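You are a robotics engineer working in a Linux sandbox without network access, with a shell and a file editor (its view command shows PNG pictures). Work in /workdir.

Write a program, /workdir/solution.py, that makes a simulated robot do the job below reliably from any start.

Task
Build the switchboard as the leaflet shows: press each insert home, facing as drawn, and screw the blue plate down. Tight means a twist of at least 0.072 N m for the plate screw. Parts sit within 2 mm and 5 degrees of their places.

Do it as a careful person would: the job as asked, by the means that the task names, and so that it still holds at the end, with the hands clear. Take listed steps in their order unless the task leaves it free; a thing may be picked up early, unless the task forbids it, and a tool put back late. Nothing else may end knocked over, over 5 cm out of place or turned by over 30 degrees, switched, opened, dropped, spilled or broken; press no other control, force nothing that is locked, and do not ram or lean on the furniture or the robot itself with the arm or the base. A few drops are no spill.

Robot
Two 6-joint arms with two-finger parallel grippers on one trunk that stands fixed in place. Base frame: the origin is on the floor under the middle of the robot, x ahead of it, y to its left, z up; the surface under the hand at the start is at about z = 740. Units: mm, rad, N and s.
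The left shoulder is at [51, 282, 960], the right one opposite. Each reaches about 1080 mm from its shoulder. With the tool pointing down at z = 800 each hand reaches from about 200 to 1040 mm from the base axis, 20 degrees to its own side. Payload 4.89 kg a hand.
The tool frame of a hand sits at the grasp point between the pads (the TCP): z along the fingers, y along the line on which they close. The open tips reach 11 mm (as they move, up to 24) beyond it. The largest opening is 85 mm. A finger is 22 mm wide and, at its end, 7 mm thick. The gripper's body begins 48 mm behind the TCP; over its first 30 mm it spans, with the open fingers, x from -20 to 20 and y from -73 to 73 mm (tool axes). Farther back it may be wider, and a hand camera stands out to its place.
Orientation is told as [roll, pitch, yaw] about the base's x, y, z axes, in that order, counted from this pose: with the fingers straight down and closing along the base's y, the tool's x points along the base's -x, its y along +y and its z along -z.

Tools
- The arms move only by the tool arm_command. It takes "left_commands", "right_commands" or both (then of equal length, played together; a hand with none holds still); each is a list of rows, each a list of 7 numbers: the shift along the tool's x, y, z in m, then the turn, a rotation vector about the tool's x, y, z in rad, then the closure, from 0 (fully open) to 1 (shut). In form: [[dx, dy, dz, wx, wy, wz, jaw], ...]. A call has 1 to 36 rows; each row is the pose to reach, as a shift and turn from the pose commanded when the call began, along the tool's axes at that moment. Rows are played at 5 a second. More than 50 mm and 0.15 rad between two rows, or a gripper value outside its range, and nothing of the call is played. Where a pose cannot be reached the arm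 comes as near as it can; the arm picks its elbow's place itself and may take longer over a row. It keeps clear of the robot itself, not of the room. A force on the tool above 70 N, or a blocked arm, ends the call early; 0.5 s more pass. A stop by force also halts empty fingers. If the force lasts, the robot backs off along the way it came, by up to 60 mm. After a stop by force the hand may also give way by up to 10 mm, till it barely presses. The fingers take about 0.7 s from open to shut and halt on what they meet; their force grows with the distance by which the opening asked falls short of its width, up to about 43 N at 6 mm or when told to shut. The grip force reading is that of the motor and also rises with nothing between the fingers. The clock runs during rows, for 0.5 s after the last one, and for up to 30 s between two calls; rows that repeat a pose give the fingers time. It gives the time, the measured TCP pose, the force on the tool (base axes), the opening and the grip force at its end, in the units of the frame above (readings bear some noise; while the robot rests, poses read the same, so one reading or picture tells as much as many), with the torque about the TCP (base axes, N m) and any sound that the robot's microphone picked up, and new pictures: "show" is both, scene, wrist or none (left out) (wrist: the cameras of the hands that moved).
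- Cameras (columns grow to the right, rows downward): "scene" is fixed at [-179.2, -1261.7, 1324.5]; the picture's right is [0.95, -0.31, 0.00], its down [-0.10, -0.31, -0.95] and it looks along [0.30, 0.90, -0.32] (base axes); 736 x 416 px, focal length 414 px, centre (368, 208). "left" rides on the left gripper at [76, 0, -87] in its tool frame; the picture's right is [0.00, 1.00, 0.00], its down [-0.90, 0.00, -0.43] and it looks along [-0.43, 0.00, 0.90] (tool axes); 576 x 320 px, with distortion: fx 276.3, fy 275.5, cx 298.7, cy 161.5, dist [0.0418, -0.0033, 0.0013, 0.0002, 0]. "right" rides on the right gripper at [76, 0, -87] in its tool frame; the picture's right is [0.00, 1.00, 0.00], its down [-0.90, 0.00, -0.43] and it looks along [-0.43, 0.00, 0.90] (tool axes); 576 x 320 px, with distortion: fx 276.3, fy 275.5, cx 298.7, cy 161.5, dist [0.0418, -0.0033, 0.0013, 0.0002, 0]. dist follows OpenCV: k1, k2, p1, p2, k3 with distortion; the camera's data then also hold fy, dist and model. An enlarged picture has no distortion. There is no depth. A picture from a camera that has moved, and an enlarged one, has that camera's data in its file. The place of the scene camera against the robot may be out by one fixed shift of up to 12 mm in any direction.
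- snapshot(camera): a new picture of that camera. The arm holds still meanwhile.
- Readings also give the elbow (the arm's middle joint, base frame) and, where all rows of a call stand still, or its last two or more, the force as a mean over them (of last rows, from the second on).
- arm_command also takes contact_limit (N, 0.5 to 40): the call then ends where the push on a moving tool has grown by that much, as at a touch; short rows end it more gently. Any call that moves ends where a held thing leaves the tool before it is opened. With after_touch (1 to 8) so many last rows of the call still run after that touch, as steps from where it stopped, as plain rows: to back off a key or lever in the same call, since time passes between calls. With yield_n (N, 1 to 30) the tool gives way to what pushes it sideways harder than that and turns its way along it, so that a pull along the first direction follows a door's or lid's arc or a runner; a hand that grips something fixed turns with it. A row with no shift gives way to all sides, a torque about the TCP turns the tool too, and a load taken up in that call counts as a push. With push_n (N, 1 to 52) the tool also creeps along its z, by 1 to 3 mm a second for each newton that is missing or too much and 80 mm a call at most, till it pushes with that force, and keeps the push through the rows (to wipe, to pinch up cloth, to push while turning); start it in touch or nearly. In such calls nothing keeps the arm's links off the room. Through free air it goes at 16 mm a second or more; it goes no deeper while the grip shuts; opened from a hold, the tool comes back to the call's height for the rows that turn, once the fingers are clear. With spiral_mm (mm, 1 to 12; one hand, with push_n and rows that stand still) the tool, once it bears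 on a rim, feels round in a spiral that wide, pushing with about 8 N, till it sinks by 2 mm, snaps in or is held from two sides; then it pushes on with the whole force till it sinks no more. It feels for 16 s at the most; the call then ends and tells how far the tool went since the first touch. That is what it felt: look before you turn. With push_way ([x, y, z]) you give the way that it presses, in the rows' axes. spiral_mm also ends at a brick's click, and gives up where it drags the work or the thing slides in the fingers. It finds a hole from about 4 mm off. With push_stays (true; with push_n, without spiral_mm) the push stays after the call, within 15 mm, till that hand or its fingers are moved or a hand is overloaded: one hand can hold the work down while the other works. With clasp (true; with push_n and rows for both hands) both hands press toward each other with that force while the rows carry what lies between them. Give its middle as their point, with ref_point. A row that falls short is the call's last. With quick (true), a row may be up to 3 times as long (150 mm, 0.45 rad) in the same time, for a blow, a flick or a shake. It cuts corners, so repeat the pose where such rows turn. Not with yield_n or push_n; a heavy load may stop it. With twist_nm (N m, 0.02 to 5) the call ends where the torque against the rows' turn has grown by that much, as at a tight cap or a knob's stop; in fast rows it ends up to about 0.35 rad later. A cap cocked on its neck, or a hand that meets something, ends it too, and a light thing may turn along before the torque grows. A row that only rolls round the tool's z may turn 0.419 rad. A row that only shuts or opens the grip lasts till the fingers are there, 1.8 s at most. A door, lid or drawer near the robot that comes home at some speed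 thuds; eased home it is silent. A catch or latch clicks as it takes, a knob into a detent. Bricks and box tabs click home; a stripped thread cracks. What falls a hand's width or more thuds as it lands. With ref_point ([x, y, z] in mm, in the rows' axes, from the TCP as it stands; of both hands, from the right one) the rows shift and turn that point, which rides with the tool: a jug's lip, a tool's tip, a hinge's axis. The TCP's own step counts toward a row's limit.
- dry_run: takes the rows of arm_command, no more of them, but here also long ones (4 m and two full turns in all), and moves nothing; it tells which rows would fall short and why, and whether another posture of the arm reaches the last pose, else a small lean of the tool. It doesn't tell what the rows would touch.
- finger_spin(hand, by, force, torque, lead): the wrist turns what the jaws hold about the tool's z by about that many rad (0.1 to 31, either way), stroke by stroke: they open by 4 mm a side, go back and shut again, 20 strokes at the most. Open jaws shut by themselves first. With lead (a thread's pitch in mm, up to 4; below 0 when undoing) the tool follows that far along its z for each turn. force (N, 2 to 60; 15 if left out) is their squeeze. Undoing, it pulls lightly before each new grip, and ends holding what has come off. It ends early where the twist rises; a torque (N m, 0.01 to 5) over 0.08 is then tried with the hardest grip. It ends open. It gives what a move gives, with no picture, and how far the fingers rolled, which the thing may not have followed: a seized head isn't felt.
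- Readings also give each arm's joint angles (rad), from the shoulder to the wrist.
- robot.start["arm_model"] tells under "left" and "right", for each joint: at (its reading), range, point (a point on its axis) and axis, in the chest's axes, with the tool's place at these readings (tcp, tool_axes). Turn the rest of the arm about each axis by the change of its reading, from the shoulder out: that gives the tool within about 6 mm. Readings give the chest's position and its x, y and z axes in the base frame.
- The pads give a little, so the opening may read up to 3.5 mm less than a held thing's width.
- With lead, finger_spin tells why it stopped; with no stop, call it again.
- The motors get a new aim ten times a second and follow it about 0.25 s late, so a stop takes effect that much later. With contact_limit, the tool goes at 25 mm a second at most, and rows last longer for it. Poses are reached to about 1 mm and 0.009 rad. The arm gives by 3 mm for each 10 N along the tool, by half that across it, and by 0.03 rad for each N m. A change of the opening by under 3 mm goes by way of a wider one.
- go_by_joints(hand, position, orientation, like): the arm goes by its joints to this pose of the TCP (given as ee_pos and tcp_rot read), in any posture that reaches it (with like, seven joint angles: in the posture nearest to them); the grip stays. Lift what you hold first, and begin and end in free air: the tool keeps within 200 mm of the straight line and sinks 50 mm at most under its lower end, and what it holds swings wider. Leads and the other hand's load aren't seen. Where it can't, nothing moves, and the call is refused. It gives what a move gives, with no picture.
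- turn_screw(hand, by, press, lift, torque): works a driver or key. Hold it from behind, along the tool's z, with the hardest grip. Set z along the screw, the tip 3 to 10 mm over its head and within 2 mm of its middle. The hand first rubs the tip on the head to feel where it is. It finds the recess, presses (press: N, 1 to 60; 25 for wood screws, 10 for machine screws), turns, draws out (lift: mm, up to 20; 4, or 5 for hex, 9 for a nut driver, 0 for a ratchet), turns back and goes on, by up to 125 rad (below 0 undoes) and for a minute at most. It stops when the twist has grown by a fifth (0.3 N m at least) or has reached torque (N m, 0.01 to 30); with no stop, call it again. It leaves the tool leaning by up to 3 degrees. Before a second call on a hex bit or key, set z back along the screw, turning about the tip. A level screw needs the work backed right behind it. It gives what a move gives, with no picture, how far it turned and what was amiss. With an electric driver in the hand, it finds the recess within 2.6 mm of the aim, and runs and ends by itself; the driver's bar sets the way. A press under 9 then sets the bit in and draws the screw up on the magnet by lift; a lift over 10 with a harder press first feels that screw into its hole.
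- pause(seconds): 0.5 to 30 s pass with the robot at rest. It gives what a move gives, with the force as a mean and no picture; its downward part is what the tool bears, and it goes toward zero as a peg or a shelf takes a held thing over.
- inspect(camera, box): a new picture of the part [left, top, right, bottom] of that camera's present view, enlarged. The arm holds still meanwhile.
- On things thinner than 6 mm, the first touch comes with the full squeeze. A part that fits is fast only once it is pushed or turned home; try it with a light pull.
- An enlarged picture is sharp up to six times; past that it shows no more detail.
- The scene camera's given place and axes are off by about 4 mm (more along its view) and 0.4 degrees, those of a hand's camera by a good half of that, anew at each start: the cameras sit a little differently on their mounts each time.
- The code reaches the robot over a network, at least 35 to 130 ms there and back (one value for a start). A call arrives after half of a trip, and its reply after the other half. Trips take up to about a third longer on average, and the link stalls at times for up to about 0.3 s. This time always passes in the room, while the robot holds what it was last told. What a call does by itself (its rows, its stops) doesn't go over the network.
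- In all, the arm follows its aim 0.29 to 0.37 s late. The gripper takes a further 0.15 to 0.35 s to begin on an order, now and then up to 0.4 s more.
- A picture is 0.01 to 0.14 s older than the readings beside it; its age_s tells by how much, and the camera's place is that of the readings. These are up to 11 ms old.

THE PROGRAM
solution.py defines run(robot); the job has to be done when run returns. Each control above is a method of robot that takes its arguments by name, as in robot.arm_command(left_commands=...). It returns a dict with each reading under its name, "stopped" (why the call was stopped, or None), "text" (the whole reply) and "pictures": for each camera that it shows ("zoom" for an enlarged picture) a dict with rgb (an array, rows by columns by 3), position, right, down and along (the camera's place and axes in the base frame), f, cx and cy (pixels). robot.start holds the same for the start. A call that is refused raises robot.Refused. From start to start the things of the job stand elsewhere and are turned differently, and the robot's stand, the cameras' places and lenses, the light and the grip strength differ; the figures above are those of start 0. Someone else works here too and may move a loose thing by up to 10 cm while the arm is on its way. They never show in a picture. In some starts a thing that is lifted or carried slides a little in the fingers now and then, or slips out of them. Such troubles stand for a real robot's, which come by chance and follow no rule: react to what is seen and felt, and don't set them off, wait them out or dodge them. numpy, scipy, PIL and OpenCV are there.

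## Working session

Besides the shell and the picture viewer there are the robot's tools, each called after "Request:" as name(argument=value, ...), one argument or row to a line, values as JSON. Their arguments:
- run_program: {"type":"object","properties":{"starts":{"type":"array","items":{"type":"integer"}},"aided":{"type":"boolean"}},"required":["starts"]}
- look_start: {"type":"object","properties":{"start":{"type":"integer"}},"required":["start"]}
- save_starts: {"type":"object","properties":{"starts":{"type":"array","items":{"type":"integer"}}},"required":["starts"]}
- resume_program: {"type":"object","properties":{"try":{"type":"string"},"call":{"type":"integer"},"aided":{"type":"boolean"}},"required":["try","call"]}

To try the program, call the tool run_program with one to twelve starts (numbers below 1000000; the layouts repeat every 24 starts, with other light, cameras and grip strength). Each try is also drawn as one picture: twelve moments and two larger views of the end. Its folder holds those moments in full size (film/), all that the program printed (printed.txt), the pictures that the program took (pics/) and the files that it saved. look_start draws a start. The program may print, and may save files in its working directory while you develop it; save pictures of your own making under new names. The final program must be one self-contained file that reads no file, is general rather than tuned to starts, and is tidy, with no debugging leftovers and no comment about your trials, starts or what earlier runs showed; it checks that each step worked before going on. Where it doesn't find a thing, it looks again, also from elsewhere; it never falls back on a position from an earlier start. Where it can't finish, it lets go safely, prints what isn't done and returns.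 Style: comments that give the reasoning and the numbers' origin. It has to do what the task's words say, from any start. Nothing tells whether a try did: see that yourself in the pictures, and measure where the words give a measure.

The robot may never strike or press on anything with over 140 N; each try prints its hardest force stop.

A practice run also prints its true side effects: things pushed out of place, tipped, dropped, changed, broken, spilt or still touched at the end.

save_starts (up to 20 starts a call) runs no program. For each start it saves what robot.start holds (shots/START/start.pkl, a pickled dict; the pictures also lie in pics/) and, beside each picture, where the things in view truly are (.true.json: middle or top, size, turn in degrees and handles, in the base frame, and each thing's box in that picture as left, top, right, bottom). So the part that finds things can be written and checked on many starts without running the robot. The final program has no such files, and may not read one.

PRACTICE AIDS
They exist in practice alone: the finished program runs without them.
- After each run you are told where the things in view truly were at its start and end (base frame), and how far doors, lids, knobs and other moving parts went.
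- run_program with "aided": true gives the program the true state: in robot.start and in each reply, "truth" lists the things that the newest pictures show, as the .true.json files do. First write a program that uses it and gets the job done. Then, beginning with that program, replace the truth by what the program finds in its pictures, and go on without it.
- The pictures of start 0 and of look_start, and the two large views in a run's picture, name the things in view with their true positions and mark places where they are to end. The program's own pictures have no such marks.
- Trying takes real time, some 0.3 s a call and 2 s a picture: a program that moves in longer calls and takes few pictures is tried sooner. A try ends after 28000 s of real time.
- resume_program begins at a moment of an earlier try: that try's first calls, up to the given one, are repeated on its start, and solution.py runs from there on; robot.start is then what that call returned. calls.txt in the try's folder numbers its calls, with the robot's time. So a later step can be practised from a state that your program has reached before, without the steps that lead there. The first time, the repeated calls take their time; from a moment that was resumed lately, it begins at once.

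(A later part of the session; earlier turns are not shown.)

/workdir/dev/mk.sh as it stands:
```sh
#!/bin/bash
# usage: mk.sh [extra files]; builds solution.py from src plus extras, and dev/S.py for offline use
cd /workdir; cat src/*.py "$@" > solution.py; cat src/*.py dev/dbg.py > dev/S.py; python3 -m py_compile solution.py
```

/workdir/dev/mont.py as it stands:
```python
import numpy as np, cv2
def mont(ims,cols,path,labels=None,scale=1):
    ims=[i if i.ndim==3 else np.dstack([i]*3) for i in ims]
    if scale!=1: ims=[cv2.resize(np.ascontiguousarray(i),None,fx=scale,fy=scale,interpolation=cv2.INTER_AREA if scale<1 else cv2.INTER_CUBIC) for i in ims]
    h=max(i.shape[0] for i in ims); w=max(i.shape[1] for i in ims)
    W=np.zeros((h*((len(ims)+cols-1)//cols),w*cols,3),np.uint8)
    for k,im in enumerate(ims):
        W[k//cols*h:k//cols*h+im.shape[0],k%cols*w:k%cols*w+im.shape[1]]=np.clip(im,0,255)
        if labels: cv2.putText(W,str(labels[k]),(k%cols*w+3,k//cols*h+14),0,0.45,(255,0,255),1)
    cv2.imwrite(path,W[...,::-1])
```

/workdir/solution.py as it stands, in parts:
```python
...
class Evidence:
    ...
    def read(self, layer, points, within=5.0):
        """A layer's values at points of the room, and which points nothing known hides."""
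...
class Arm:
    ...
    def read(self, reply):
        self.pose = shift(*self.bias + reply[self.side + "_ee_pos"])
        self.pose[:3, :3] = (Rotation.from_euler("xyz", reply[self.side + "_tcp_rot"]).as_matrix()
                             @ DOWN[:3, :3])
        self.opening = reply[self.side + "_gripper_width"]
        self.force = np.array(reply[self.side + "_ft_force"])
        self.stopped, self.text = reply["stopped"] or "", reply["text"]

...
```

```bash
cd /workdir && sed -n 325,400p runs/046_start207502/out.txt | cut -c1-170; echo; sed -n 340,410p runs/046_start841940/out.txt | cut -c1-170; cat dev/v1.py
```

```text
  610      fit [v102] screw (766.0 1.1 812.0 y-34.7 t9.7) d [-0.2 -0.3  3.2] 9.7 g0.42
  610   < check_hold left -> None [ 0.6  0.2 38.1 -0.  -0.  -0. ]
  610      fit [v103] board (839.0 -106.9 739.9 y-85.7 t0.0) d [-0.2  0.3  0.2] 0.5 g0.73
  610   < track_board [v103] -> True (839.0 -106.9 739.9 y-85.7 t0.0)
  620   < servo (765.0 1.3 816.0 y-35.4 t180.0) 0.50 0.01 -> None [-0.3 -1.1 -0.5]
DROP screw 17.0
  622   < grip 13.00 -> None tq0.00 [764.7 0.3 815.6 y-35 l0.00] F[ 0.2  0.3 -0.3] w12.3  
The screw: let go; trying again.
  622   > recover
  635      fit [v104 v105 v106] screw (760.4 -2.7 764.9 y-85.7 t1.8) d [ 0.3  0.  -0.8] 1.8 g0.20
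  635      fit [v104 v105 v106] screw (767.1 7.9 772.3 y-72.6 t4.7) d [ 0.5  1.9 -0.1] 17.2 g0.19
  635      fit [v104 v105 v106] screw (768.0 7.8 772.6 y-67.6 t7.0) d [-0.9  1.   0.1] 19.2 g0.22
  635      fit [v104 v105 v106] screw (754.9 0.8 774.4 y-134.8 t12.8) d [-3.  -2.2  1.7] 51.9 g0.35
  635      fit [v104 v105 v106] screw (763.7 2.3 771.6 y-89.6 t9.2) d [-0.5 -1.3 -0.9] 6.3 g0.17
  635      fit [v104 v105 v106] screw (762.6 2.5 771.5 y-72.2 t8.4) d [-0.4 -1.1 -1. ] 15.2 g0.14
  635      fit [v104 v105 v106] screw (762.2 2.6 773.1 y-80.1 t14.9) d [ 0.2 -0.3  0.4] 4.6 g0.11
  635      fit [v104 v105 v106] screw (762.5 3.1 772.8 y-113.9 t12.8) d [1.9 1.2 0.1] 30.1 g0.12
  635      fit [v104 v105 v106] screw (766.1 6.8 772.6 y-89.1 t6.2) d [1.8 0.9 0.1] 12.1 g0.21
  635      fit [v104 v105 v106] screw (761.5 -0.9 773.6 y-86.3 t30.9) d [-0.7  0.   0.7] 2.3 g0.18
  635      fit [v104 v105 v106] screw (762.9 -0.3 773.3 y-79.6 t24.8) d [-0.8  0.8  0.9] 5.1 g0.17
  635      fit [v104 v105 v106] screw (768.6 8.0 776.7 y-37.9 t49.1) d [0.  6.2 1.7] 52.0 g0.25
  635      fit [v104 v105 v106] screw (765.0 3.9 769.9 y-83.9 t26.4) d [ 0.   0.7 -2.6] 5.3 g0.23
  635      fit [v104 v105 v106] screw (764.1 4.3 770.5 y-110.0 t24.5) d [ 1.3 -1.1 -1.8] 24.7 g0.13
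  635      fit [v104 v105 v106] screw (760.0 3.8 770.7 y-75.2 t30.5) d [-0.6  0.2 -2.1] 6.6 g0.09
  635      fit [v104 v105 v106] screw (760.0 1.9 773.1 y-90.7 t36.7) d [ 0.9 -0.7 -0.3] 9.6 g0.11
  635      fit [v104 v105 v106] screw (760.5 0.5 771.3 y-85.7 t24.9) d [ 0.6 -0.  -1.1] 5.1 g0.20
  635      fit [v104 v105 v106] screw (761.5 -3.0 773.4 y-84.9 t39.6) d [-0.7 -0.1  1.1] 3.4 g0.18
  635      fit [v104 v105 v106] screw (763.8 -1.2 770.2 y-79.5 t24.4) d [-0.8  1.2 -0.7] 18.8 g0.25
  635      fit [v104 v105 v106] screw (767.6 0.3 771.3 y-99.0 t41.7) d [ 0.5  0.3 -1.3] 12.1 g0.21
  635      fit [v104 v105 v106] screw (768.2 9.8 771.7 y-92.0 t45.8) d [-0.1  1.7 -1.4] 5.8 g0.26
  635      fit [v104 v105 v106] screw (763.0 2.6 773.2 y-88.1 t37.8) d [-0.1 -3.   1.1] 5.8 g0.05
  635      fit [v104 v105 v106] screw (756.9 6.6 770.1 y-71.3 t49.8) d [-1.7  0.6 -3.4] 7.2 g0.15
  635      fit [v104 v105 v106] screw (758.4 1.7 773.4 y-86.3 t46.9) d [0.3 0.2 0.2] 4.0 g0.12
  635      fit [v104 v105 v106] screw (760.4 -0.2 772.1 y-88.3 t34.7) d [0.9 0.6 0.3] 8.7 g0.14
  635   < lies_in screw(764.3 0.6 777.4 y-35.2 t0.2) (-114.0 -66.0 21.0 y-0.0 t0.0) -> False 
  635   < lies_in screw(764.3 0.6 777.4 y-35.2 t0.2) (114.0 -66.0 21.0 y-0.0 t0.0) -> False 
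  635   < lies_in screw(764.3 0.6 777.4 y-35.2 t0.2) (-114.0 66.0 21.0 y-0.0 t0.0) -> False 
  635   > seek screw(764.3 0.6 777.4 y-35.2 t0.2)
  653       fit [v107 v108 v109] board (838.3 -106.9 740.3 y-85.5 t0.0) d [0.  0.  0.4] 0.2 g0.83
  653    < track_board [v107 v108 v109] -> True (838.3 -106.9 740.3 y-85.5 t0.0)
  653       rec [v107 v108 v109] screw (731.8 16.5 760.3 y-0.0 t180.0) d [-4.9 -3.4 -0. ] 180.0 g0.60
  653       rec [v107 v108 v109] screw (858.3 121.3 740.0 y-0.0 t0.0) d [5.2 1.9 0. ] 0.0 g0.50
  653       rec [v107 v108 v109] screw (750.4 -0.1 760.3 y-0.0 t180.0) d [ 1.7 -3.1  0. ] 180.0 g0.61
  653       rec [v107 v108 v109] screw (669.5 67.0 740.0 y-0.0 t0.0) d [-1.2  4.  -0. ] 0.0 g0.27
  653       rec [v107 v108 v109] screw (737.3 97.3 760.3 y-0.0 t180.0) d [-5.4  4.2 -0. ] 180.0 g0.56
  653       rec [v107 v108 v109] screw (833.3 15.3 740.0 y-0.0 t0.0) d [ 1.9 -3.3  0. ] 0.0 g0.35
  653       rec [v107 v108 v109] screw (714.0 5.6 740.0 y-0.0 t0.0) d [-1.   3.8 -0. ] 0.0 g0.49
  653       rec [v107 v108 v109] screw (700.8 4.2 740.0 y-0.0 t0.0) d [-3.5  2.4  0. ] 0.0 g0.42
  653       rec [v107 v108 v109] screw (825.4 14.3 742.2 y21.1 t81.4) d [-0.3 -0.8 -0. ] 11.1 g0.51
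  653       rec [v107 v108 v109] screw (755.3 -11.0 742.2 y112.4 t81.4) d [ 0.4 -1.2 -0. ] 2.4 g0.81
  653       rec [v107 v108 v109] screw (846.2 125.6 742.2 y-20.4 t81.4) d [-2.3  0.2  0. ] 159.6 g0.61
  653       rec [v107 v108 v109] screw (673.8 69.6 742.2 y-147.6 t81.4) d [-0.6  1.2 -0. ] 177.6 g0.54
  653       rec [v107 v108 v109] screw (821.0 10.8 742.2 y23.9 t81.4) d [ 4.7 -2.6 -0. ] 156.1 g0.50
  653       rec [v107 v108 v109] screw (731.4 10.5 742.2 y93.0 t81.4) d [-3.4 -1.8  0. ] 7.0 g0.72
  653       rec [v107 v108 v109] screw (630.1 109.6 742.2 y-6.2 t81.4) d [-3.1 -1.4 -0. ] 176.2 g0.63
  653       rec [v107 v108 v109] screw (721.0 5.5 742.2 y-174.7 t81.4) d [0.8 1.5 0. ] 174.7 g0.62
  653       rec [v107 v108 v109] screw (833.3 15.3 740.0 y-0.0 t0.0) d [ 1.9 -3.3  0. ] 180.0 g0.35
  653       rec [v107 v108 v109] screw (750.4 -0.1 760.3 y-0.0 t180.0) d [-0.7  1.7  0. ] 0.0 g0.61
  653       rec [v107 v108 v109] screw (858.3 121.3 740.0 y-0.0 t0.0) d [2.8 1.9 0. ] 180.0 g0.48
  653       rec [v107 v108 v109] screw (731.8 17.1 760.3 y-0.0 t180.0) d [-4.9 -4.  -0. ] 0.0 g0.53
  653       rec [v107 v108 v109] screw (670.3 72.4 760.3 y-0.0 t180.0) d [-4.   5.7 -0. ] 0.0 g0.45
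  653       rec [v107 v108 v109] screw (754.2 4.8 740.0 y-0.0 t0.0) d [ 4.3 -3.  -0. ] 180.0 g0.39
  653       rec [v107 v108 v109] screw (737.7 109.0 760.3 y-0.0 t180.0) d [-2.6 -4.5  0. ] 0.0 g0.51
  653       rec [v107 v108 v109] screw (647.8 107.1 740.0 y-0.0 t0.0) d [ 1.1 -2.8  0. ] 180.0 g0.59
  653    < guesses [v107 v108 v109] screw [764.3   0.7 740. ] -> [(755.3 -11.0 742.2 y112.4 t81.4) (825.4 14.3 742.2 y21.1 t81.4) (846.2 125.6 742.2 y-20.4 t81.4) (750.4 
  678       rec [v110 v111 v112 v113] screw (754.3 -11.4 742.2 y116.9 t81.4) d [-1.7 -0.8  0. ] 4.4 g0.23
  678    < measure screw(754.3 -11.4 742.2 y116.9 t81.4) -> 0.53 
  700       rec [v114 v115 v116 v117] screw (825.1 13.2 742.2 y9.1 t81.4) d [ 0.2 -3.1 -0. ] 12.1 g0.40
  700    < measure screw(825.1 13.2 742.2 y9.1 t81.4) -> 0.00 
  722       rec [v118 v119 v120 v121] screw (839.4 127.5 742.2 y-19.6 t81.4) d [-6.7  2.1  0. ] 0.8 g0.32
  722    < measure screw(839.4 127.5 742.2 y-19.6 t81.4) -> 0.02 
  722   < plan screw [Plan(0.08 left None w9  seat(-114.0 -66.0 21.0 y20.3 t0.0)) Plan(0.08 left None w9  seat(-114.0 -66.0 21.0 y-159.7 t0.0)) Plan(0.20 left None w9  se
  722   > pick Plan(0.09 left screw(743.8 210.1 740.0 y-0.0 t0.0) w9 [743.8 210.1 777.6 y-0 l0.00] seat(-114.0 -66.0 21.0 y20.3 t0.0))
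  728      rec [v122] screw (744.0 209.9 740.0 y-0.0 t0.0) d [ 0.2 -0.2 -0. ] 0.0 g0.78
  734    < servo (744.0 209.9 777.6 y-0.0 t180.0) 0.60 0.02 -> None [ 0.1 -0.3  0.1]
  734      fit [v123] screw (743.9 209.7 740.0 y-0.0 t0.0) d [-0.1 -0.3 -0. ] 0.0 g0.73

  550      fit [v96] board (904.0 -202.6 739.5 y-161.4 t0.0) d [ 0.   0.3 -0. ] 0.1 g0.80
  550   < track_board [v96] -> True (904.0 -202.6 739.5 y-161.4 t0.0)
  556   < servo (817.7 -301.4 815.7 y38.9 t180.0) 0.50 0.01 -> None [0.1 0.2 0.1]
DROP screw 17.0
  557   < grip 13.00 -> None tq0.00 [817.7 -301.2 815.8 y39 l0.00] F[-0.1 -0.6 -0.5] w12.7  
The screw: let go; trying again.
  557   > recover
  558   < lies_in screw(817.1 -301.4 777.6 y-141.4 t0.1) (-114.0 -66.0 21.0 y-0.0 t0.0) -> False 
  572      fit [v97 v98 v99] screw (810.6 -301.2 765.5 y-161.4 t4.1) d [-0.6 -0.1  0.1] 4.1 g0.20
  572      fit [v97 v98 v99] screw (813.2 -300.8 768.1 y-164.9 t21.5) d [-0.7 -0.1 -4.7] 8.6 g0.13
  572      fit [v97 v98 v99] screw (815.0 -301.5 769.9 y-174.9 t11.7) d [ 0.6 -0.  -2.3] 14.8 g0.11
  572      fit [v97 v98 v99] screw (823.7 -291.3 776.4 y-103.3 t21.7) d [2.8 4.2 3.7] 60.7 g0.16
  572      fit [v97 v98 v99] screw (818.7 -293.8 773.2 y-157.4 t7.4) d [-1.2  1.4  1.1] 8.1 g0.17
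  572      fit [v97 v98 v99] screw (817.1 -311.1 771.3 y165.3 t8.0) d [-1.7 -1.7 -0.9] 35.0 g0.27
  572      fit [v97 v98 v99] screw (811.7 -299.7 774.5 y-163.1 t11.9) d [-0.3 -1.9  2.2] 10.9 g0.15
  572      fit [v97 v98 v99] screw (811.6 -307.5 770.4 y-110.6 t11.5) d [-1.  -1.3 -1.8] 51.3 g0.26
  572      fit [v97 v98 v99] screw (815.7 -299.8 772.1 y-167.4 t17.2) d [ 0.3  0.1 -0.4] 6.1 g0.14
  572      fit [v97 v98 v99] screw (813.5 -302.4 772.3 y-154.2 t32.9) d [-0.2  0.3 -0.4] 8.3 g0.10
  572      fit [v97 v98 v99] screw (815.1 -304.3 770.4 y-142.4 t26.6) d [ 0.4  0.4 -1.7] 16.3 g0.17
  572      fit [v97 v98 v99] screw (815.7 -301.4 777.0 y-158.4 t22.6) d [-1.1  1.7  5.1] 7.1 g0.12
  572      fit [v97 v98 v99] screw (819.5 -303.6 768.7 y-159.5 t24.7) d [ 0.7  0.4 -3.3] 6.4 g0.23
  572      fit [v97 v98 v99] screw (818.0 -301.6 772.7 y-165.7 t26.3) d [-0.7  0.3  0.6] 6.1 g0.13
  572      fit [v97 v98 v99] screw (817.6 -298.6 771.2 y-152.7 t27.8) d [-1.   0.6 -1.1] 7.6 g0.16
  572      fit [v97 v98 v99] screw (816.5 -295.5 769.7 y-164.8 t33.4) d [ 1.1  0.3 -3. ] 13.2 g0.26
  572      fit [v97 v98 v99] screw (814.0 -299.1 771.0 y-172.8 t34.7) d [ 0.2  0.  -1.9] 8.4 g0.09
  572      fit [v97 v98 v99] screw (812.4 -302.5 772.4 y-159.8 t42.3) d [0.3 0.1 0.1] 1.7 g0.10
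  572      fit [v97 v98 v99] screw (814.4 -304.6 773.1 y-150.5 t41.5) d [0.6 1.1 0.9] 3.1 g0.07
  572      fit [v97 v98 v99] screw (817.2 -302.8 774.5 y-148.7 t37.5) d [-1.3  2.2  2.8] 14.4 g0.13
  572      fit [v97 v98 v99] screw (820.9 -303.9 771.9 y-174.7 t48.3) d [ 0.1  0.  -1.1] 5.8 g0.11
  572      fit [v97 v98 v99] screw (819.5 -300.0 772.6 y-154.0 t40.7) d [-0.2 -0.4  0.6] 7.7 g0.15
  572      fit [v97 v98 v99] screw (818.4 -297.4 772.2 y-153.3 t42.9) d [ 0.1 -0.  -0.1] 0.7 g0.18
  572      fit [v97 v98 v99] screw (815.4 -297.2 772.0 y-159.6 t39.0) d [ 0.5 -0.5  0.1] 4.4 g0.09
  572      fit [v97 v98 v99] screw (811.5 -297.3 771.0 y175.2 t52.3) d [-0.7  0.1 -2.6] 13.6 g0.10
  572   < lies_in screw(817.1 -301.4 777.6 y-141.4 t0.1) (114.0 66.0 21.0 y-0.0 t0.0) -> False 
  572   < lies_in screw(817.1 -301.4 777.6 y-141.4 t0.1) (-114.0 66.0 21.0 y-0.0 t0.0) -> False 
  572   > seek screw(817.1 -301.4 777.6 y-141.4 t0.1)
  588       fit [v100 v101 v102] board (904.3 -202.4 739.5 y-161.4 t0.0) d [ 0.3  0.2 -0.1] 0.0 g0.93
  588    < track_board [v100 v101 v102] -> True (904.3 -202.4 739.5 y-161.4 t0.0)
  588       rec [v100 v101 v102] screw (792.5 -318.4 760.3 y-0.0 t180.0) d [-0.6  1.  -0. ] 180.0 g0.59
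  588       rec [v100 v101 v102] screw (769.4 -194.3 740.0 y-0.0 t0.0) d [5.1 3.9 0. ] 0.0 g0.30
  588       rec [v100 v101 v102] screw (796.1 -311.7 760.3 y-0.0 t180.0) d [ 1.7 -1.9 -0. ] 180.0 g0.52
  588       rec [v100 v101 v102] screw (767.4 -186.7 740.0 y-0.0 t0.0) d [ 4.2  1.9 -0. ] 0.0 g0.43
  588       rec [v100 v101 v102] screw (792.2 -261.4 740.0 y-0.0 t0.0) d [ 2.7  2.8 -0. ] 0.0 g0.34
  588       rec [v100 v101 v102] screw (789.0 -329.0 742.2 y73.0 t81.4) d [-0.  0. -0.] 3.0 g0.74
  588       rec [v100 v101 v102] screw (790.4 -322.2 742.2 y58.0 t81.4) d [-1.  -2.7 -0. ] 178.0 g0.40
  588       rec [v100 v101 v102] screw (793.3 -315.3 742.2 y-108.4 t81.4) d [ 0.6  4.2 -0. ] 178.4 g0.66
  588       rec [v100 v101 v102] screw (766.7 -191.7 742.2 y46.8 t81.4) d [8.  5.4 0. ] 146.8 g0.43
  588       rec [v100 v101 v102] screw (792.5 -318.4 760.3 y-0.0 t180.0) d [ 0.6  1.  -0. ] 0.0 g0.59
  588       rec [v100 v101 v102] screw (796.1 -311.8 760.3 y-0.0 t180.0) d [ 0.6 -2.  -0. ] 0.0 g0.52
  588       rec [v100 v101 v102] screw (768.3 -189.9 740.0 y-0.0 t0.0) d [ 2.7 -2.5 -0. ] 180.0 g0.48
  588       rec [v100 v101 v102] screw (788.9 -329.1 740.2 y70.8 t80.6) d [-0.1  0.3  1.1] 2.1 g0.72
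  588       rec [v100 v101 v102] screw (789.0 -329.0 740.5 y120.0 t81.8) d [-0.   0.5  0.3] 1.7 g0.67
  588       rec [v100 v101 v102] screw (789.0 -329.0 740.6 y-107.1 t82.3) d [0.2 0.7 0.9] 1.4 g0.67
  588       rec [v100 v101 v102] screw (793.9 -313.4 741.9 y54.1 t92.8) d [-1.  -3.8 -3. ] 178.8 g0.61
  588       rec [v100 v101 v102] screw (789.0 -329.0 740.4 y78.5 t81.6) d [0.3 0.6 1.3] 1.5 g0.71
  588    < guesses [v100 v101 v102] screw [ 817.1 -301.4  740. ] -> [(789.0 -329.0 742.2 y73.0 t81.4) (792.5 -318.4 760.3 y-0.0 t180.0) (792.5 -318.4 760.3 y-0.0 t180.0) 
  613       rec [v103 v104 v105 v106] screw (789.4 -328.8 742.2 y72.7 t81.4) d [0.5 0.2 0. ] 0.3 g0.44
  613    < measure screw(789.4 -328.8 742.2 y72.7 t81.4) -> 0.74 
  613   < plan screw [Plan(0.12 right None w9  seat(114.0 66.0 21.0 y-129.7 t0.0)) Plan(0.12 right None w9  seat(114.0 66.0 21.0 y50.3 t0.0)) Plan(0.21 right None w9  sea
  613   > pick Plan(0.13 right screw(738.7 22.7 740.0 y-0.0 t0.0) w9 [738.7 22.7 777.6 y30 l0.00] seat(114.0 66.0 21.0 y50.3 t0.0))
  618      rec [v107] screw (738.3 22.7 740.0 y-150.0 t0.0) d [-0.4 -0.1 -0. ] 0.0 g0.86
  624    < servo (738.3 22.7 777.6 y30.0 t180.0) 0.60 0.02 -> None [ 0.4 -0.2 -0.1]
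  624      fit [v108] screw (737.7 22.8 740.0 y-150.0 t0.0) d [-0.6  0.1 -0. ] 0.0 g0.85
  625    < servo (737.7 22.8 777.6 y30.0 t180.0) 1.00 0.04 -> None [ 0.  -0.1  0.1]
  626    < grip 0 -> None tq-0.02 [737.6 22.6 777.7 y30 l0.01] F[0.7 0.4 0.8] w8.6  
  626      fit [v109] screw (737.8 23.2 740.0 y-150.2 t0.3) d [-0.1  0.3 -0. ] 0.0 g0.79
  628   < comes_up right -> True 
  628   > start_screw right (114.0 66.0 21.0 y50.3 t0.0)
  632       fit [v110] screw (817.6 -300.3 808.2 y-111.2 t0.2) d [-0.   0.  -0.3] 0.0 g0.75
  632       fit [v110] screw (817.6 -300.3 805.1 y-111.2 t0.2) d [-0.   0.   0.6] 0.0 g0.24
  632       fit [v110] screw (817.2 -300.5 807.7 y-111.2 t2.5) d [-0.3  0.1 -0.8] 2.3 g0.75
import sys; sys.path.insert(0,'dev')
from S import *
from mont import mont
# usage: v1.py folder out cols scale n...
V=load_run(sys.argv[1]); ns=[int(a) for a in sys.argv[5:]]
ims=[cv2.imdecode(V[n]['jpg'],1) for n in ns]
print([i.shape for i in ims])
mont(ims,int(sys.argv[3]),sys.argv[2],['v%d'%n for n in ns],float(sys.argv[4]))
```

```bash
cd /workdir && cat src/30_vision.py src/42_place.py
```

```text
# ----------------------------------------------------------------------------------- vision

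class View:
    """A picture without distortion, the camera's pose, and what the hand hides in it."""

    def __init__(self, picture, in_hand):
        self.rgb = picture["rgb"].astype(np.float32)
        self.height, self.width = self.rgb.shape[:2]
        self.f, self.centre = picture["f"], np.array([picture["cx"], picture["cy"]])
        self.stated = camera_pose(picture)
        self.in_hand = in_hand                  # shapes, with their poses in the tool's frame

    def place(self, camera, tool):
        self.camera, self.tool = camera, tool
        self.blinds = [(shape, tool @ pose) for shape, pose in self.in_hand]
        return self

    def pixels(self, points):
        local = (points - self.camera[:3, 3]) @ self.camera[:3, :3]
        return self.centre + self.f * local[..., :2] / np.maximum(local[..., 2:], 1.0)

    def rays(self, pixels):
        local = np.c_[(pixels - self.centre) / self.f, np.ones(len(pixels))]
        return local @ self.camera[:3, :3].T / np.linalg.norm(local, axis=1)[:, None]

    def inside(self, pixels, margin=2):
        size = np.array([self.width, self.height])
        return ((pixels > margin) & (pixels < size - 1 - margin)).all(-1)

    def colours(self, pixels):
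        return cv2.remap(self.rgb, pixels.astype(np.float32), None, cv2.INTER_LINEAR,
                         borderMode=cv2.BORDER_REPLICATE)

    def scale(self, point):
        """Pixels to the mm at that point."""
        return self.f / max((point - self.camera[:3, 3]) @ self.camera[:3, 2], 1.0)


def camera_pose(picture):
    axes = np.array([picture["right"], picture["down"], picture["along"]], float).T
    pose = shift(*picture["position"])
    pose[:3, :3] = Rotation.from_matrix(axes).as_matrix()
    return pose


def render(scene, eye, rays):
    """Depth and colour along rays through a scene, which is a list of (shape, pose)."""
    depth, colour = np.full(len(rays), np.inf), np.tile(BENCH, (len(rays), 1))
    for shape, pose in scene:
        line = middle(shape, pose) - eye
        near = np.flatnonzero((rays @ line) ** 2 > line @ line - norm(shape.size) ** 2 / 4)
        if len(near):
            far, shade = shape.cast(carry(inverse(pose), eye), rays[near] @ pose[:3, :3],
                                    pose[2, :3])
            nearer = far < depth[near]
            depth[near[nearer]], colour[near[nearer]] = far[nearer], shade[nearer]
    return depth, colour


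class Edges:
    """The edges of a thing that a view should show.

    The step of colour that the model gives for an edge picks that edge out from shadows and
    from its neighbours, which step another way.
    """

    STEP = 0.5                                  # px between samples across an edge

    def __init__(self, view, shape, pose, others=()):
        eye = view.camera[:3, 3]
        own_eye = carry(inverse(pose), eye)
        points, tangents = shape.outline(own_eye)
        # Marks lie inside the outline, on faces that look up; they blur when seen at a graze.
        marks = (abs(points[:, :2]) < shape.size[:2] / 2 - 1.2).all(1) & (points[:, 2] > FOOT + 2)
        grazed = abs(own_eye - points)[:, 2] < 0.3 * np.linalg.norm(own_eye - points, axis=1)
        if shape is SCREW:                      # standing on its head, it shows its tip
            marks |= points[:, 2] < 0.5
        if shape is DRIVER:                     # its handle looks much alike from both ends
            marks, grazed = points[:, 2] < BIT + 1, False
        shown = view.inside(view.pixels(carry(pose, points))) & ~(marks & grazed)
        points, tangents = points[shown], tangents[shown]
        world = carry(pose, points)
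        at = view.pixels(world)
        along = view.pixels(carry(pose, points + 0.1 * tangents)) - at
        along /= np.linalg.norm(along, axis=1)[:, None] + 1e-9
        across = along[:, ::-1] * [-1, 1]
        # Rays right beside the edge tell whether it shows; rays 1.5 px off, whether it stands
        # clear of other edges.
        probes = np.vstack([at + k * across for k in (-0.05, 0.05, -1.5, 1.5)])
        depth, colour = render([(shape, pose), *others, *view.blinds], eye, view.rays(probes))
        depth, colour = depth.reshape(4, -1), colour.reshape(4, -1, 3)
        step, wider = colour[1] - colour[0], colour[3] - colour[2]
        strength = np.linalg.norm(step, axis=1)
        sooner = 2.5 if shape is DRIVER else 0.7        # a ray meets a thick rod before its flank
        keep = ((depth[:2].min(0) > np.linalg.norm(world - eye, axis=1) - sooner) & (strength > 0.3)
                & (np.linalg.norm(step - wider, axis=1) < 0.5 * strength))
        # Turn each normal toward the brighter side, so that one number takes up the blur's bias.
        bright = np.where(step[keep].sum(1) > 0, 1.0, -1.0)[:, None]
        self.view, self.scale = view, view.scale(middle(shape, pose))
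        self.points, self.marks, self.at = points[keep], marks[shown][keep], at[keep]
        self.across, self.step = across[keep] * bright, step[keep] * bright / strength[keep, None]
        # A step that only comes from shading may vanish in other light, so it counts for less.
        self.trust = np.minimum(strength[keep], 1.0) ** 2

    def match(self, reach):
        """Picks for each edge the steepest slope within reach of where it should be."""
        self.reach = reach = max(2.0, reach * self.scale)
        self.found, self.weight = self.at, self.trust
        if len(self.at):
            offsets = np.arange(-round(reach) - 3, round(reach) + 3.1, self.STEP)
            line = self.at[:, None] + offsets[:, None] * self.across[:, None]
            along = self.across[:, None, ::-1] * [-1, 1]
            seen = sum(self.view.colours(line + k * along) for k in (-1, 0, 1)) / 3
            slope = gaussian_filter1d((seen * self.step[:, None]).sum(2), 1.8, axis=1,
                                      order=1) / self.STEP
            inner, offsets = slope[:, 1:-1], offsets[1:-1]
            peak = (inner >= slope[:, :-2]) & (inner > slope[:, 2:]) & (abs(offsets) <= reach)
            worth = np.where(peak, inner * np.exp(-(offsets / reach) ** 2), 0)
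            best, index = worth.argmax(1), np.arange(len(slope))
            a, b, c = (slope[index, best + k] for k in range(3))
            offset = offsets[best] + self.STEP * (a - c) / (2 * np.minimum(a - 2 * b + c, -1e-6))
            self.found = self.at + np.clip(offset, -99, 99)[:, None] * self.across
            # Grain gives slopes up to about 3 grey levels a pixel; from 15 on an edge is plain.
            self.weight = np.where(worth.max(1) > 0, np.clip((b - 3) / 12, 0, 1), 0) * self.trust
        return self

    def misses(self, pose):
        return ((self.view.pixels(carry(pose, self.points)) - self.found) * self.across).sum(1)


def nudged(pose, change, axes, pivot):
    """The pose shifted along and turned about the given axes, through the point pivot."""
    return (shift(*(pivot + axes @ change[:3])) @ turn(*(axes @ change[3:6]))
            @ shift(*-pivot) @ pose)


def sweep(views, shape, pose, reach, swing, others=()):
    """Tries a grid of shifts and turns on the bench; gives the pose with the most edges met."""
    pivot, steps = middle(shape, pose), np.linspace(-1, 1, 17 if swing else 41)
    turns = np.linspace(-swing, swing, 7) if swing else [0.0]
    grid = np.array(list(itertools.product(reach * steps, reach * steps, turns)), np.float32)
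    votes = np.zeros(len(grid))
    for view in views:
        edges = Edges(view, shape, pose, others)
        some = slice(None, None, len(edges.at) // 120 + 1)
        if len(edges.at):
            at, moves = edges.at[some], []
            for change in np.eye(6)[[0, 1, 5]] * 0.01:
                moved = carry(nudged(pose, change, np.eye(3), pivot), edges.points[some])
                moves.append((view.pixels(moved) - at) / 0.01)
            spots = np.tensordot(grid, np.float32(moves), 1) + np.float32(at)
            blur = max(0.9, reach / len(steps) * edges.scale)
            smooth = cv2.GaussianBlur(view.rgb, (0, 0), blur) * blur / 2
            slope = sum(np.einsum("gnc,nc->gn", cv2.remap(
                cv2.Sobel(smooth, -1, 1 - axis, axis, ksize=1), spots, None, cv2.INTER_LINEAR),
                np.float32(edges.step * edges.across[:, [axis]])[some]) for axis in (0, 1))
            votes += slope.clip(-8, 20) @ edges.trust[some] * some.step
    # Where the edges leave a way open, the least shift wins.
    x, y, yaw = grid[np.argmax((votes + 1) * (1 - 0.03 * np.hypot(*grid.T[:2]) / reach))]
    return nudged(pose, np.array([x, y, 0, 0, 0, yaw]), np.eye(3), pivot)


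def strictly(marks, outline):
    """The inserts share their outlines, so marks that should show and do not spoil the grade."""
    return outline * np.interp(marks, [0, 0.2, 0.45, 0.9], [0, 0.3, 0.8, 1])


def mildly(marks, outline):
    """For a thing that is known already; the hand's shadow may dim its marks."""
    return (marks + outline) / 2


def judge_of(shape):
    """For a thing that is yet to be recognised.  Screw and bridge have outlines of their own."""
    return mildly if shape in (SCREW, BRIDGE) else strictly


def fit(views, shape, pose, freedom, reaches=(2.5, 1.2, 0.6), others=(), axes=np.eye(3),
        judge=mildly):
    """Lays a shape's edges on those in the views.  Gives its pose and a grade from 0 to 1.

    freedom is how far it is expected to be off, along and about the axes.  The grade is what
    judge makes of two shares of edges met: that of its marks and that of its outline.
    """
    start, pivot = pose, middle(shape, pose)
    freedom = np.append(freedom, 0.3)           # last: the blur's bias in px
    change = np.zeros(7)
    # A screw's edges lie close together; the handle's curves and the pocket's lead-in are only
    # roughly modelled.
    fine = {SCREW: 0.68, DRIVER: 1.6, FUSE_BASE: 1.5}.get(shape, 1.0)
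    for reach in reaches:
        edges = [Edges(view, shape, pose, others).match(reach * fine) for view in views]
        weight = np.concatenate([[]] + [edge.weight for edge in edges])
        if weight.sum() < 2:
            return pose, 0.0

        def misses(change):
            moved = nudged(start, change * freedom, axes, pivot)
            return np.concatenate([edge.misses(moved) for edge in edges]) - change[6] * freedom[6]

        slack = max(0.5, edges[0].reach / 5)
        for _ in range(4):                      # Gauss-Newton, with Cauchy weights against strays
            miss = misses(change)
            slopes = np.array([misses(change + 1e-3 * e) - miss for e in np.eye(7)]).T / 1e-3
            weighted = slopes.T * weight / (1 + (miss / slack) ** 2)
            change -= np.linalg.solve(weighted @ slopes + np.eye(7), weighted @ miss + change)
        pose = nudged(start, change * freedom, axes, pivot)
    trust, marks = (np.concatenate([getattr(edge, name) for edge in edges])
                    for name in ("trust", "marks"))
    close = np.concatenate([np.full(len(edge.at), max(1.0, 0.55 * fine * edge.scale))
                            for edge in edges])
    met = trust * (abs(misses(change)) < close) * (weight > 0.15 * trust)
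    # Marks that are out of sight count as half met; an outline that is out of sight, as missed.
    return pose, judge((met[marks].sum() + 1) / (trust[marks].sum() + 2),
                       met[~marks].sum() / (trust[~marks].sum() + 1))


# ------------------------------------------------------------------- looking and getting about

class Thing:
    """A loose thing.  While its place is not known, pose tells where to look first."""

    def __init__(self, shape, pose, known=True):
        self.shape, self.pose, self.known = shape, pose, known


def close_range(shape):
    """The distance for a close look: the fingers stay clear, and all of the thing is in view."""
    return max(190, 1.1 * shape.size.max())


class Workplace:
    """What is known of the bench, and how the arms get about and look there."""

    SURE, LIKELY, FAINT = 0.65, 0.45, 0.3       # grades; wrong shapes seldom get over 0.4
    HEADROOM = 10.0                             # kept between a travelling hand and all else

    def __init__(self, robot):
        self.arms = Arm(robot, "right"), Arm(robot, "left")
        self.busy = self.arms[0]                # one arm works at a time, the other is parked
        self.bench = Bench()
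        self.chance = np.random.default_rng(0)
        self.base = None                        # the base's pose
        self.fitted = []                        # shapes with their seats in the base's frame
        self.loose = []

    def board(self):
        if self.base is None:
            return []
        return [(BASE, self.base)] + [(shape, self.base @ seat) for shape, seat in self.fitted]

    def scene(self, without=None):
        return self.board() + [(thing.shape, thing.pose) for thing in self.loose
                               if thing.known and thing is not without]

    # ---- getting about

    def skyline(self):
        """The height to keep over, 12 mm wide of things; a stray insert may stand anywhere."""
        heights = np.maximum(self.bench.heights(self.scene()), self.bench.clutter)
        return self.bench.grown(np.maximum(heights, TABLE + REGULATOR.size[2]), 12) + self.HEADROOM

    def sunk(self, points, layer):
        """How far the points lie under a layer of heights, at the most."""
        return float((self.bench.under(layer, points) - points[:, 2]).max())

    def route(self, arm, goal):
        """Goes up, over what is in the way, and down.  Under the skyline it feels its way."""
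        skyline, goal = self.skyline(), arm.drawn_in(goal)
        poses, lifts = [arm.pose, *arm.path(arm.pose, goal, 30.0)], []
        for pose in poses:
            points = arm.body(pose, max(arm.opening, arm.asked))
            if arm.load:
                points = np.vstack([points, carry(pose @ arm.held, arm.load.shape.points)])
            lifts.append(max(0.0, self.sunk(points, skyline)))
        levels = np.array([pose[2, 3] for pose in poses]) + lifts
        levels = np.minimum(np.maximum.accumulate(levels),
                            np.maximum.accumulate(levels[::-1])[::-1])
        poses = [arm.drawn_in(shift(z=level - pose[2, 3]) @ pose)
                 for pose, level in zip(poses, levels)]
        # The arm lags and would cut the first corner, so it waits there for two rows.
        arm.move(*poses[:1] * (2 if lifts[0] else 0), *poses, stride=40.0, rest=2)
        if lifts[-1] > self.HEADROOM / 2:
            arm.creep(goal)
        elif lifts[-1]:
            arm.move(goal)

    def park(self, arm):
        if gap(arm.pose, arm.parked)[0] > 30:
            self.route(arm, arm.parked)

    def travel(self, arm, goal):
        self.park(self.arms[arm is self.arms[0]])
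        self.busy = arm
        self.route(arm, goal)

    def nearest(self, point):
        """The arm to look at a point with: the one at work, unless it is a long way for it."""
        return min(self.arms, key=lambda arm: max(norm((point - arm.foot)[:2]), 900)
                   - 40 * (arm is self.busy))

    # ---- looking

    def views_of(self, arm, point, sights, box=None):
        """Pictures of a point.  A sight is the turn from the arm's bearing, slant and distance.

        A sight that is out of reach or too near to something is swung toward the arm, and
        failing that, taken from farther off.
        """
        skyline, views, outward, laden = self.skyline(), [], arm.bearing(point), bool(arm.load)
        if not laden:
            arm.asked = 85.0                    # wide open, the fingers leave the middle free
        for angle, slant, distance in sights:
            for extra, swing in itertools.product((0, 50, 100, 150, 200), np.arange(0, 1, 0.08)):
                pose = (shift(*point) @ leaning(swing * heading(outward)) @ shift(*-point)
                        @ arm.aim(point, outward + angle, slant, distance + extra))
                if arm.reaches(pose, 10) and self.sunk(arm.body(pose, 85), skyline) <= 0:
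                    try:
                        self.travel(arm, pose)
                        views.append(arm.look(box, 20))
                    except Trouble as trouble:
                        if laden:
                            raise
                        print(f"While looking round: {trouble}.")
                        self.busy.rise(40)
                    break
        return views

    def overview(self, arm, x, y, distance):
        point = np.array([x, y, TABLE])
        return self.views_of(arm, point, [(-arm.bearing(point), 0.2, distance)])

    def board_shape(self):
        """The base with all that is in it, as one shape."""
        board = Shape("board", BASE.size)
        for shape, seat in (BASE, np.eye(4)), *self.fitted:
            board.merge(shape, seat[:3, 3])
        return board

    def track_board(self, views, reach=6.0):
        """Each push shifts the board a little, so its pose is taken anew.  Tells if it shows."""
        board, others = self.board_shape(), self.scene()[len(self.board()):]
        pose = sweep(views, board, self.base, reach, reach / 80, others)
        pose, grade = fit(views, board, pose, (3, 3, 0.7, 0, 0, 0.03), others=others)
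        if grade > self.LIKELY:
            self.base = pose
        return grade > self.LIKELY

    def find_board(self, arm):
        """Looks for the board from high up, from one place after the other."""
        board = self.board_shape()
        for y, x in itertools.product((-100, -400, 200, -650, 450), (760, 1000, 520)):
            for view in self.overview(arm, x, y, 450):
                places = scan([Evidence(view, [])], board, shift(z=TABLE),
                              np.array([x - 250, y - 350]), np.array([x + 300, y + 350]), 8)
                found = [recognise([view], board, pose, [], 12) for pose, _ in places]
                pose, grade = max(found, key=lambda result: result[1], default=(None, 0))
                if grade > self.SURE:
                    self.base = pose
                    return
        raise Trouble("the wooden base was not found")

    def measure(self, thing):
        """Looks at a thing from close by; from all round unless it stands upright."""
        shape, pose = thing.shape, thing.pose
        upright = is_level(shape, pose) and tilt_of(pose) < 0.1
        sights = [(angle, 0.35 if upright else 0.5, close_range(shape))
                  for angle in ((-0.8, 0.8) if upright else (-2.3, -0.8, 0.8, 2.3))]
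        point = middle(shape, pose)
        views = self.views_of(self.nearest(point), point, sights, corners(shape, pose))
        if not views:
            return 0.0
        thing.pose, grade = recognise(views, shape, pose, self.scene(thing), 7)
        if shape is SCREW and not is_plumb(pose):       # any dark rim may pass for its shank
            grade += 0.3 if ripple(views, thing.pose) > 2 else -0.3
        return grade * self.is_vacant(thing)

    def is_vacant(self, thing):
        """Whether the thing, less a skin of 3 mm, is clear of the bench and of known things."""
        core = []
        for low, high in thing.shape.boxes():
            if high[2] - low[2] > 1:
                skin = np.minimum(3 + 0.15 * (high - low) * is_round(thing.shape), (high - low) / 2)
                core += itertools.product(*np.linspace(low + skin, high - skin, 3).T)
        core = carry(thing.pose, core)
        for shape, pose in self.scene(thing):
            points, boxes = carry(inverse(pose), core)[:, None], shape.boxes()
            if ((points > boxes[:, 0]) & (points < boxes[:, 1])).all(2).any():
                return False
        return core[:, 2].min() > TABLE - 1.5

    def guesses(self, views, shape, point):
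        """Poses near a point where the views may show a shape, lying anyhow; the best first."""
        scene, low, high = self.scene(), point[:2] - 150, point[:2] + 150
        evidence = [Evidence(view, scene, shape is SCREW) for view in views]
        ways = resting(shape)
        allowed = functools.partial(self.bench.under, self.bench.may_hold(shape))
        count = 8 if shape is SCREW else 8 // len(ways)
        places = [place for way in ways for place in
                  scan(evidence, shape, shift(z=TABLE) @ way, low, high, count, allowed)]
        # It may also lean on other things or lie on the board, where something odd shows.
        spots = grid_of(low, high, 3.0, TABLE)
        spots[..., 2] = self.bench.under(self.bench.grown(self.bench.heights(scene), 4), spots)
        odd, free = np.array([item.read(item.odd, spots + UP * shape.size.min() / 2)
                              for item in evidence]).transpose(1, 0, 2, 3)
        spots = spots[((odd * free).sum(0) > 0.5 * free.sum(0) + 0.1)
                      & (self.bench.under(self.bench.bare, spots) > 0)]
        if len(spots):
            places += [(pose, 0.5) for pose in breed(evidence, shape, spots, self.chance)]
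        found = [(*recognise(views, shape, pose, scene, 4), likeness) for pose, likeness in places]
        found = [(pose, grade, likeness) for pose, grade, likeness in found
                 if grade > self.FAINT and self.is_vacant(Thing(shape, pose))]
        if not found:
            return []
        poses, grades, likeness = map(np.array, zip(*found))
        if shape is not SCREW:                  # a screw mirrors the bench, and explains little
            gain = gains(evidence, shape, poses)
            likeness = 0.7 * gain / (abs(gain).max() + 1e-9)
        # Edges and colours count alike; a level pose is likelier than a tilted one.
        worth = grades + likeness + [0.1 * is_level(shape, pose) for pose in poses]
        return [poses[k] for k in np.argsort(-worth) if likeness[k] > 0]

    def seek(self, thing):
        """Looks for a thing where it was last, then farther and farther round."""
        shape, last = thing.shape, middle(thing.shape, thing.pose) * [1, 1, 0] + TABLE * UP
        points = grid_of(last[:2] - 880, last[:2] + 880, 220, TABLE).reshape(-1, 3)
        near_bare = self.bench.grown(self.bench.bare * (self.bench.clutter <= TABLE), 80)
        points = sorted((point for point in points if self.bench.under(near_bare, point)),
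                        key=lambda point: norm(point - last))
        for point in [last, *points[1:9], last, *points[1:30]]:         # each time from other sides
            first = self.chance.uniform(-0.5, 0.5)
            views = self.views_of(self.nearest(point), point + 15 * UP,
                                  [(first + angle, 0.35, 290) for angle in (-1.9, 0, 1.9)])
            if not views:
                continue
            self.track_board(views)
            best, tried = (self.LIKELY, None), []
            for pose in self.guesses(views, shape, point):
                if len(tried) < 3 and best[0] < self.SURE and all(
                        gap(pose, other)[0] > 4 for other in tried):
                    tried.append(pose)
                    guess = Thing(shape, pose)
                    best = max(best, (self.measure(guess), guess.pose), key=lambda pair: pair[0])
            if best[1] is not None:
                thing.pose, thing.known = best[1], True
                return
        raise Trouble("it was not found on the bench")

    # ---- the first look round

    def calibrate(self, arm):
        """Five views of the base tell where the camera sits, and where this arm has the base."""
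        sights = (0, 0.1, 240), (0, 0.55, 200), (1.5, 0.3, 270), (2.6, 0.15, 230), (-1.5, 0.3, 270)
        for _ in range(3):
            views = self.views_of(arm, carry(self.base, [0, 0, RIM]), sights,
                                  corners(BASE, self.base))
            if len(views) > 2:
                pose, grade = recognise(views, BASE, arm.calibrate(views, self.base), [], 1)
                if grade > self.SURE:
                    if arm is self.arms[0]:
                        self.base = on_table(*pose[:2, 3], yaw_of(pose))
                    arm.agree(pose[:3, 3], self.base[:3, 3])
                    return
            arm.fix = np.eye(4)
            self.find_board(arm)
        raise Trouble(f"the {arm.side} camera got no good views of the base")

    def survey(self):
        """Finds the board, maps the bench round it, and finds the loose things."""
        self.find_board(self.arms[0])
        views = []
        # A view from 400 mm holds 300 by 500 mm sharply enough; ten of them overlap well.
        for arm, rows in zip(self.arms, ((-20, -270, -520), (230, 480))):
            self.calibrate(arm)
            for x, y in [(-110, y) for y in rows] + [(170, y) for y in rows[::-1]]:
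                views += self.overview(arm, *self.base[:2, 3] + (x, y), 400)
        wanted = collections.Counter([DRIVER, *PARTS])
        low, high = self.base[:2, 3] - (300, 620), self.base[:2, 3] + (400, 620)
        for kinds in [shape for shape in wanted if shape is not SCREW], [SCREW]:
            evidence = [Evidence(view, self.scene(), SCREW in kinds) for view in views]
            allowed = self.bench.open & (self.bench.grown(self.bench.heights(self.scene()), 10)
                                         <= TABLE)
            guesses = []
            for shape in kinds:
                for pose, likeness in scan(evidence, shape, shift(z=TABLE) @ resting(shape)[0],
                                           low, high, 2 * wanted[shape] + 4,
                                           lambda spots: self.bench.under(allowed, spots)):
                    pose, grade = recognise(views, shape, pose, self.scene(), 4)
                    guesses.append((grade + likeness, grade, Thing(shape, pose)))
            guesses.sort(key=lambda guess: -guess[0])
            # What is plain from afar is taken at once.  The rest, and screws and screwdriver, whose
            # tips are a few pixels wide from there, get a close look once the map tells the way.
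            for close in False, True:
                for _, grade, thing in guesses:
                    if wanted[thing.shape] and self.is_vacant(thing) and thing not in self.loose:
                        if (self.measure(thing) > self.LIKELY if close and grade > self.FAINT
                                else grade > self.SURE and not is_round(thing.shape)):
                            self.loose.append(thing)
                            wanted[thing.shape] -= 1
                self.learn(views)
        self.loose += [Thing(shape, self.base, False) for shape in wanted.elements()]

    def learn(self, views):
        scene = self.scene()
        self.bench.learn([Evidence(view, scene) for view in views], scene)
```

```bash
cd /workdir && python dev/v1.py runs/046_start207502 /tmp/a.png 4 0.6 104 105 106 110 111 112 113 108 && python dev/v1.py runs/046_start841940 /tmp/b.png 4 0.6 97 98 99 103 104 105 106 101
```

```text
[(320, 576, 3), (320, 576, 3), (320, 576, 3), (320, 576, 3), (320, 576, 3), (320, 576, 3), (320, 576, 3), (320, 576, 3)]
[(320, 576, 3), (320, 576, 3), (320, 576, 3), (320, 576, 3), (320, 576, 3), (320, 576, 3), (320, 576, 3), (320, 576, 3)]
```

View /tmp/a.png

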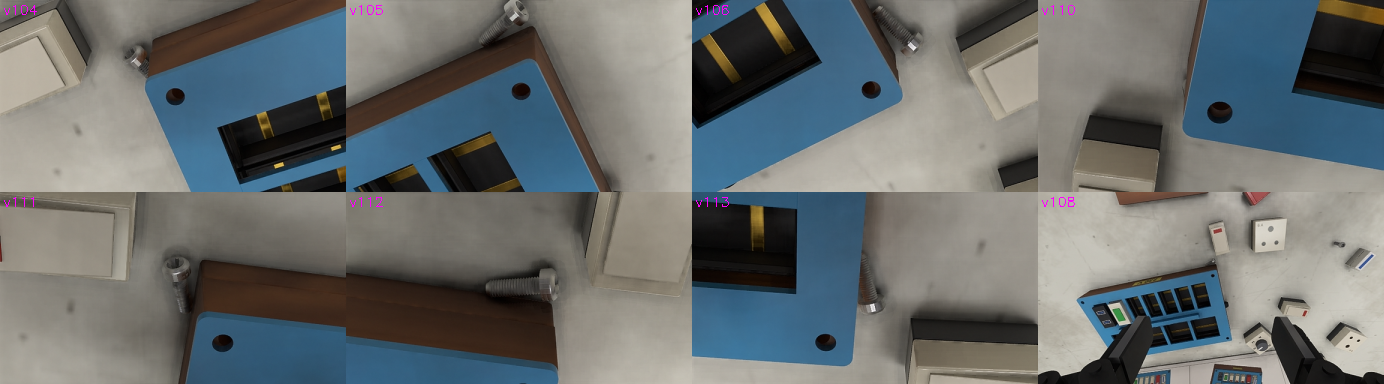

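View /tmp/b.png

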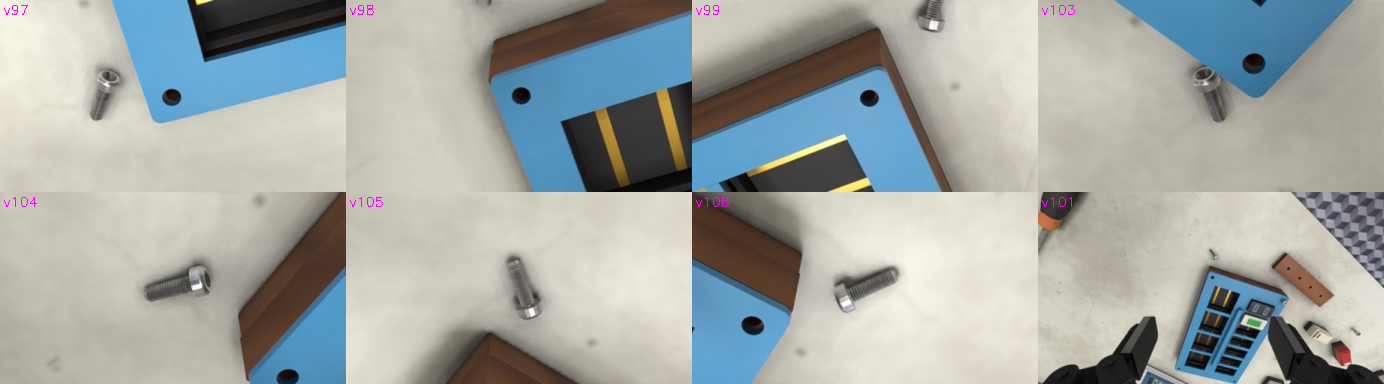

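```bash
cd /workdir && dev/mk.sh && rm -rf src_047 && cp -r src src_047 && cat src/*.py | cmp - solution.py && wc -l solution.py && awk 'length>100' solution.py | wc -l && python -m py_compile solution.py && (python -m pyflakes solution.py 2>&1 | head); grep -n -i -E "open\(|pickle|truth|debug|dev:|import " solution.py; python - <<'E'
import re,ast,collections,random
s=open('solution.py').read()
t=ast.parse(s)
names=[n.name for n in ast.walk(t) if isinstance(n,(ast.FunctionDef,ast.ClassDef))]
for n in t.body:
    if isinstance(n,ast.Assign):
        names+=[x.id for tt in n.targets for x in ast.walk(tt) if isinstance(x,ast.Name)]
print('unused',[n for n in names if len(re.findall(r'\b'+n+r'\b',s))<2])
print(re.findall(r'.*(?:trial|\bstart \d|earlier run|\bruns? \d).*',s))
r=random.SystemRandom()
last={x%24 for x in (666558,841940,876437,207502,301852,621008,378158,479449,69755,377419)}
out=[]
while len(out)<10:
    x=r.randrange(1000,1000000)
    if x%24 not in last: last.add(x%24); out.append(x)
print(out,[x%24 for x in out])
E
```

```text
2309 solution.py
0
python3.13: No module named pyflakes
6:import collections
7:import functools
8:import itertools
9:import math
11:import cv2
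12:import numpy as np
13:from scipy.ndimage import gaussian_filter1d
14:from scipy.optimize import least_squares
15:from scipy.spatial.transform import Rotation
unused ['run']
[]
[874135, 8567, 331992, 498570, 32565, 649738, 770320, 85740, 475549, 409730] [7, 23, 0, 18, 21, 10, 16, 12, 13, 2]
```

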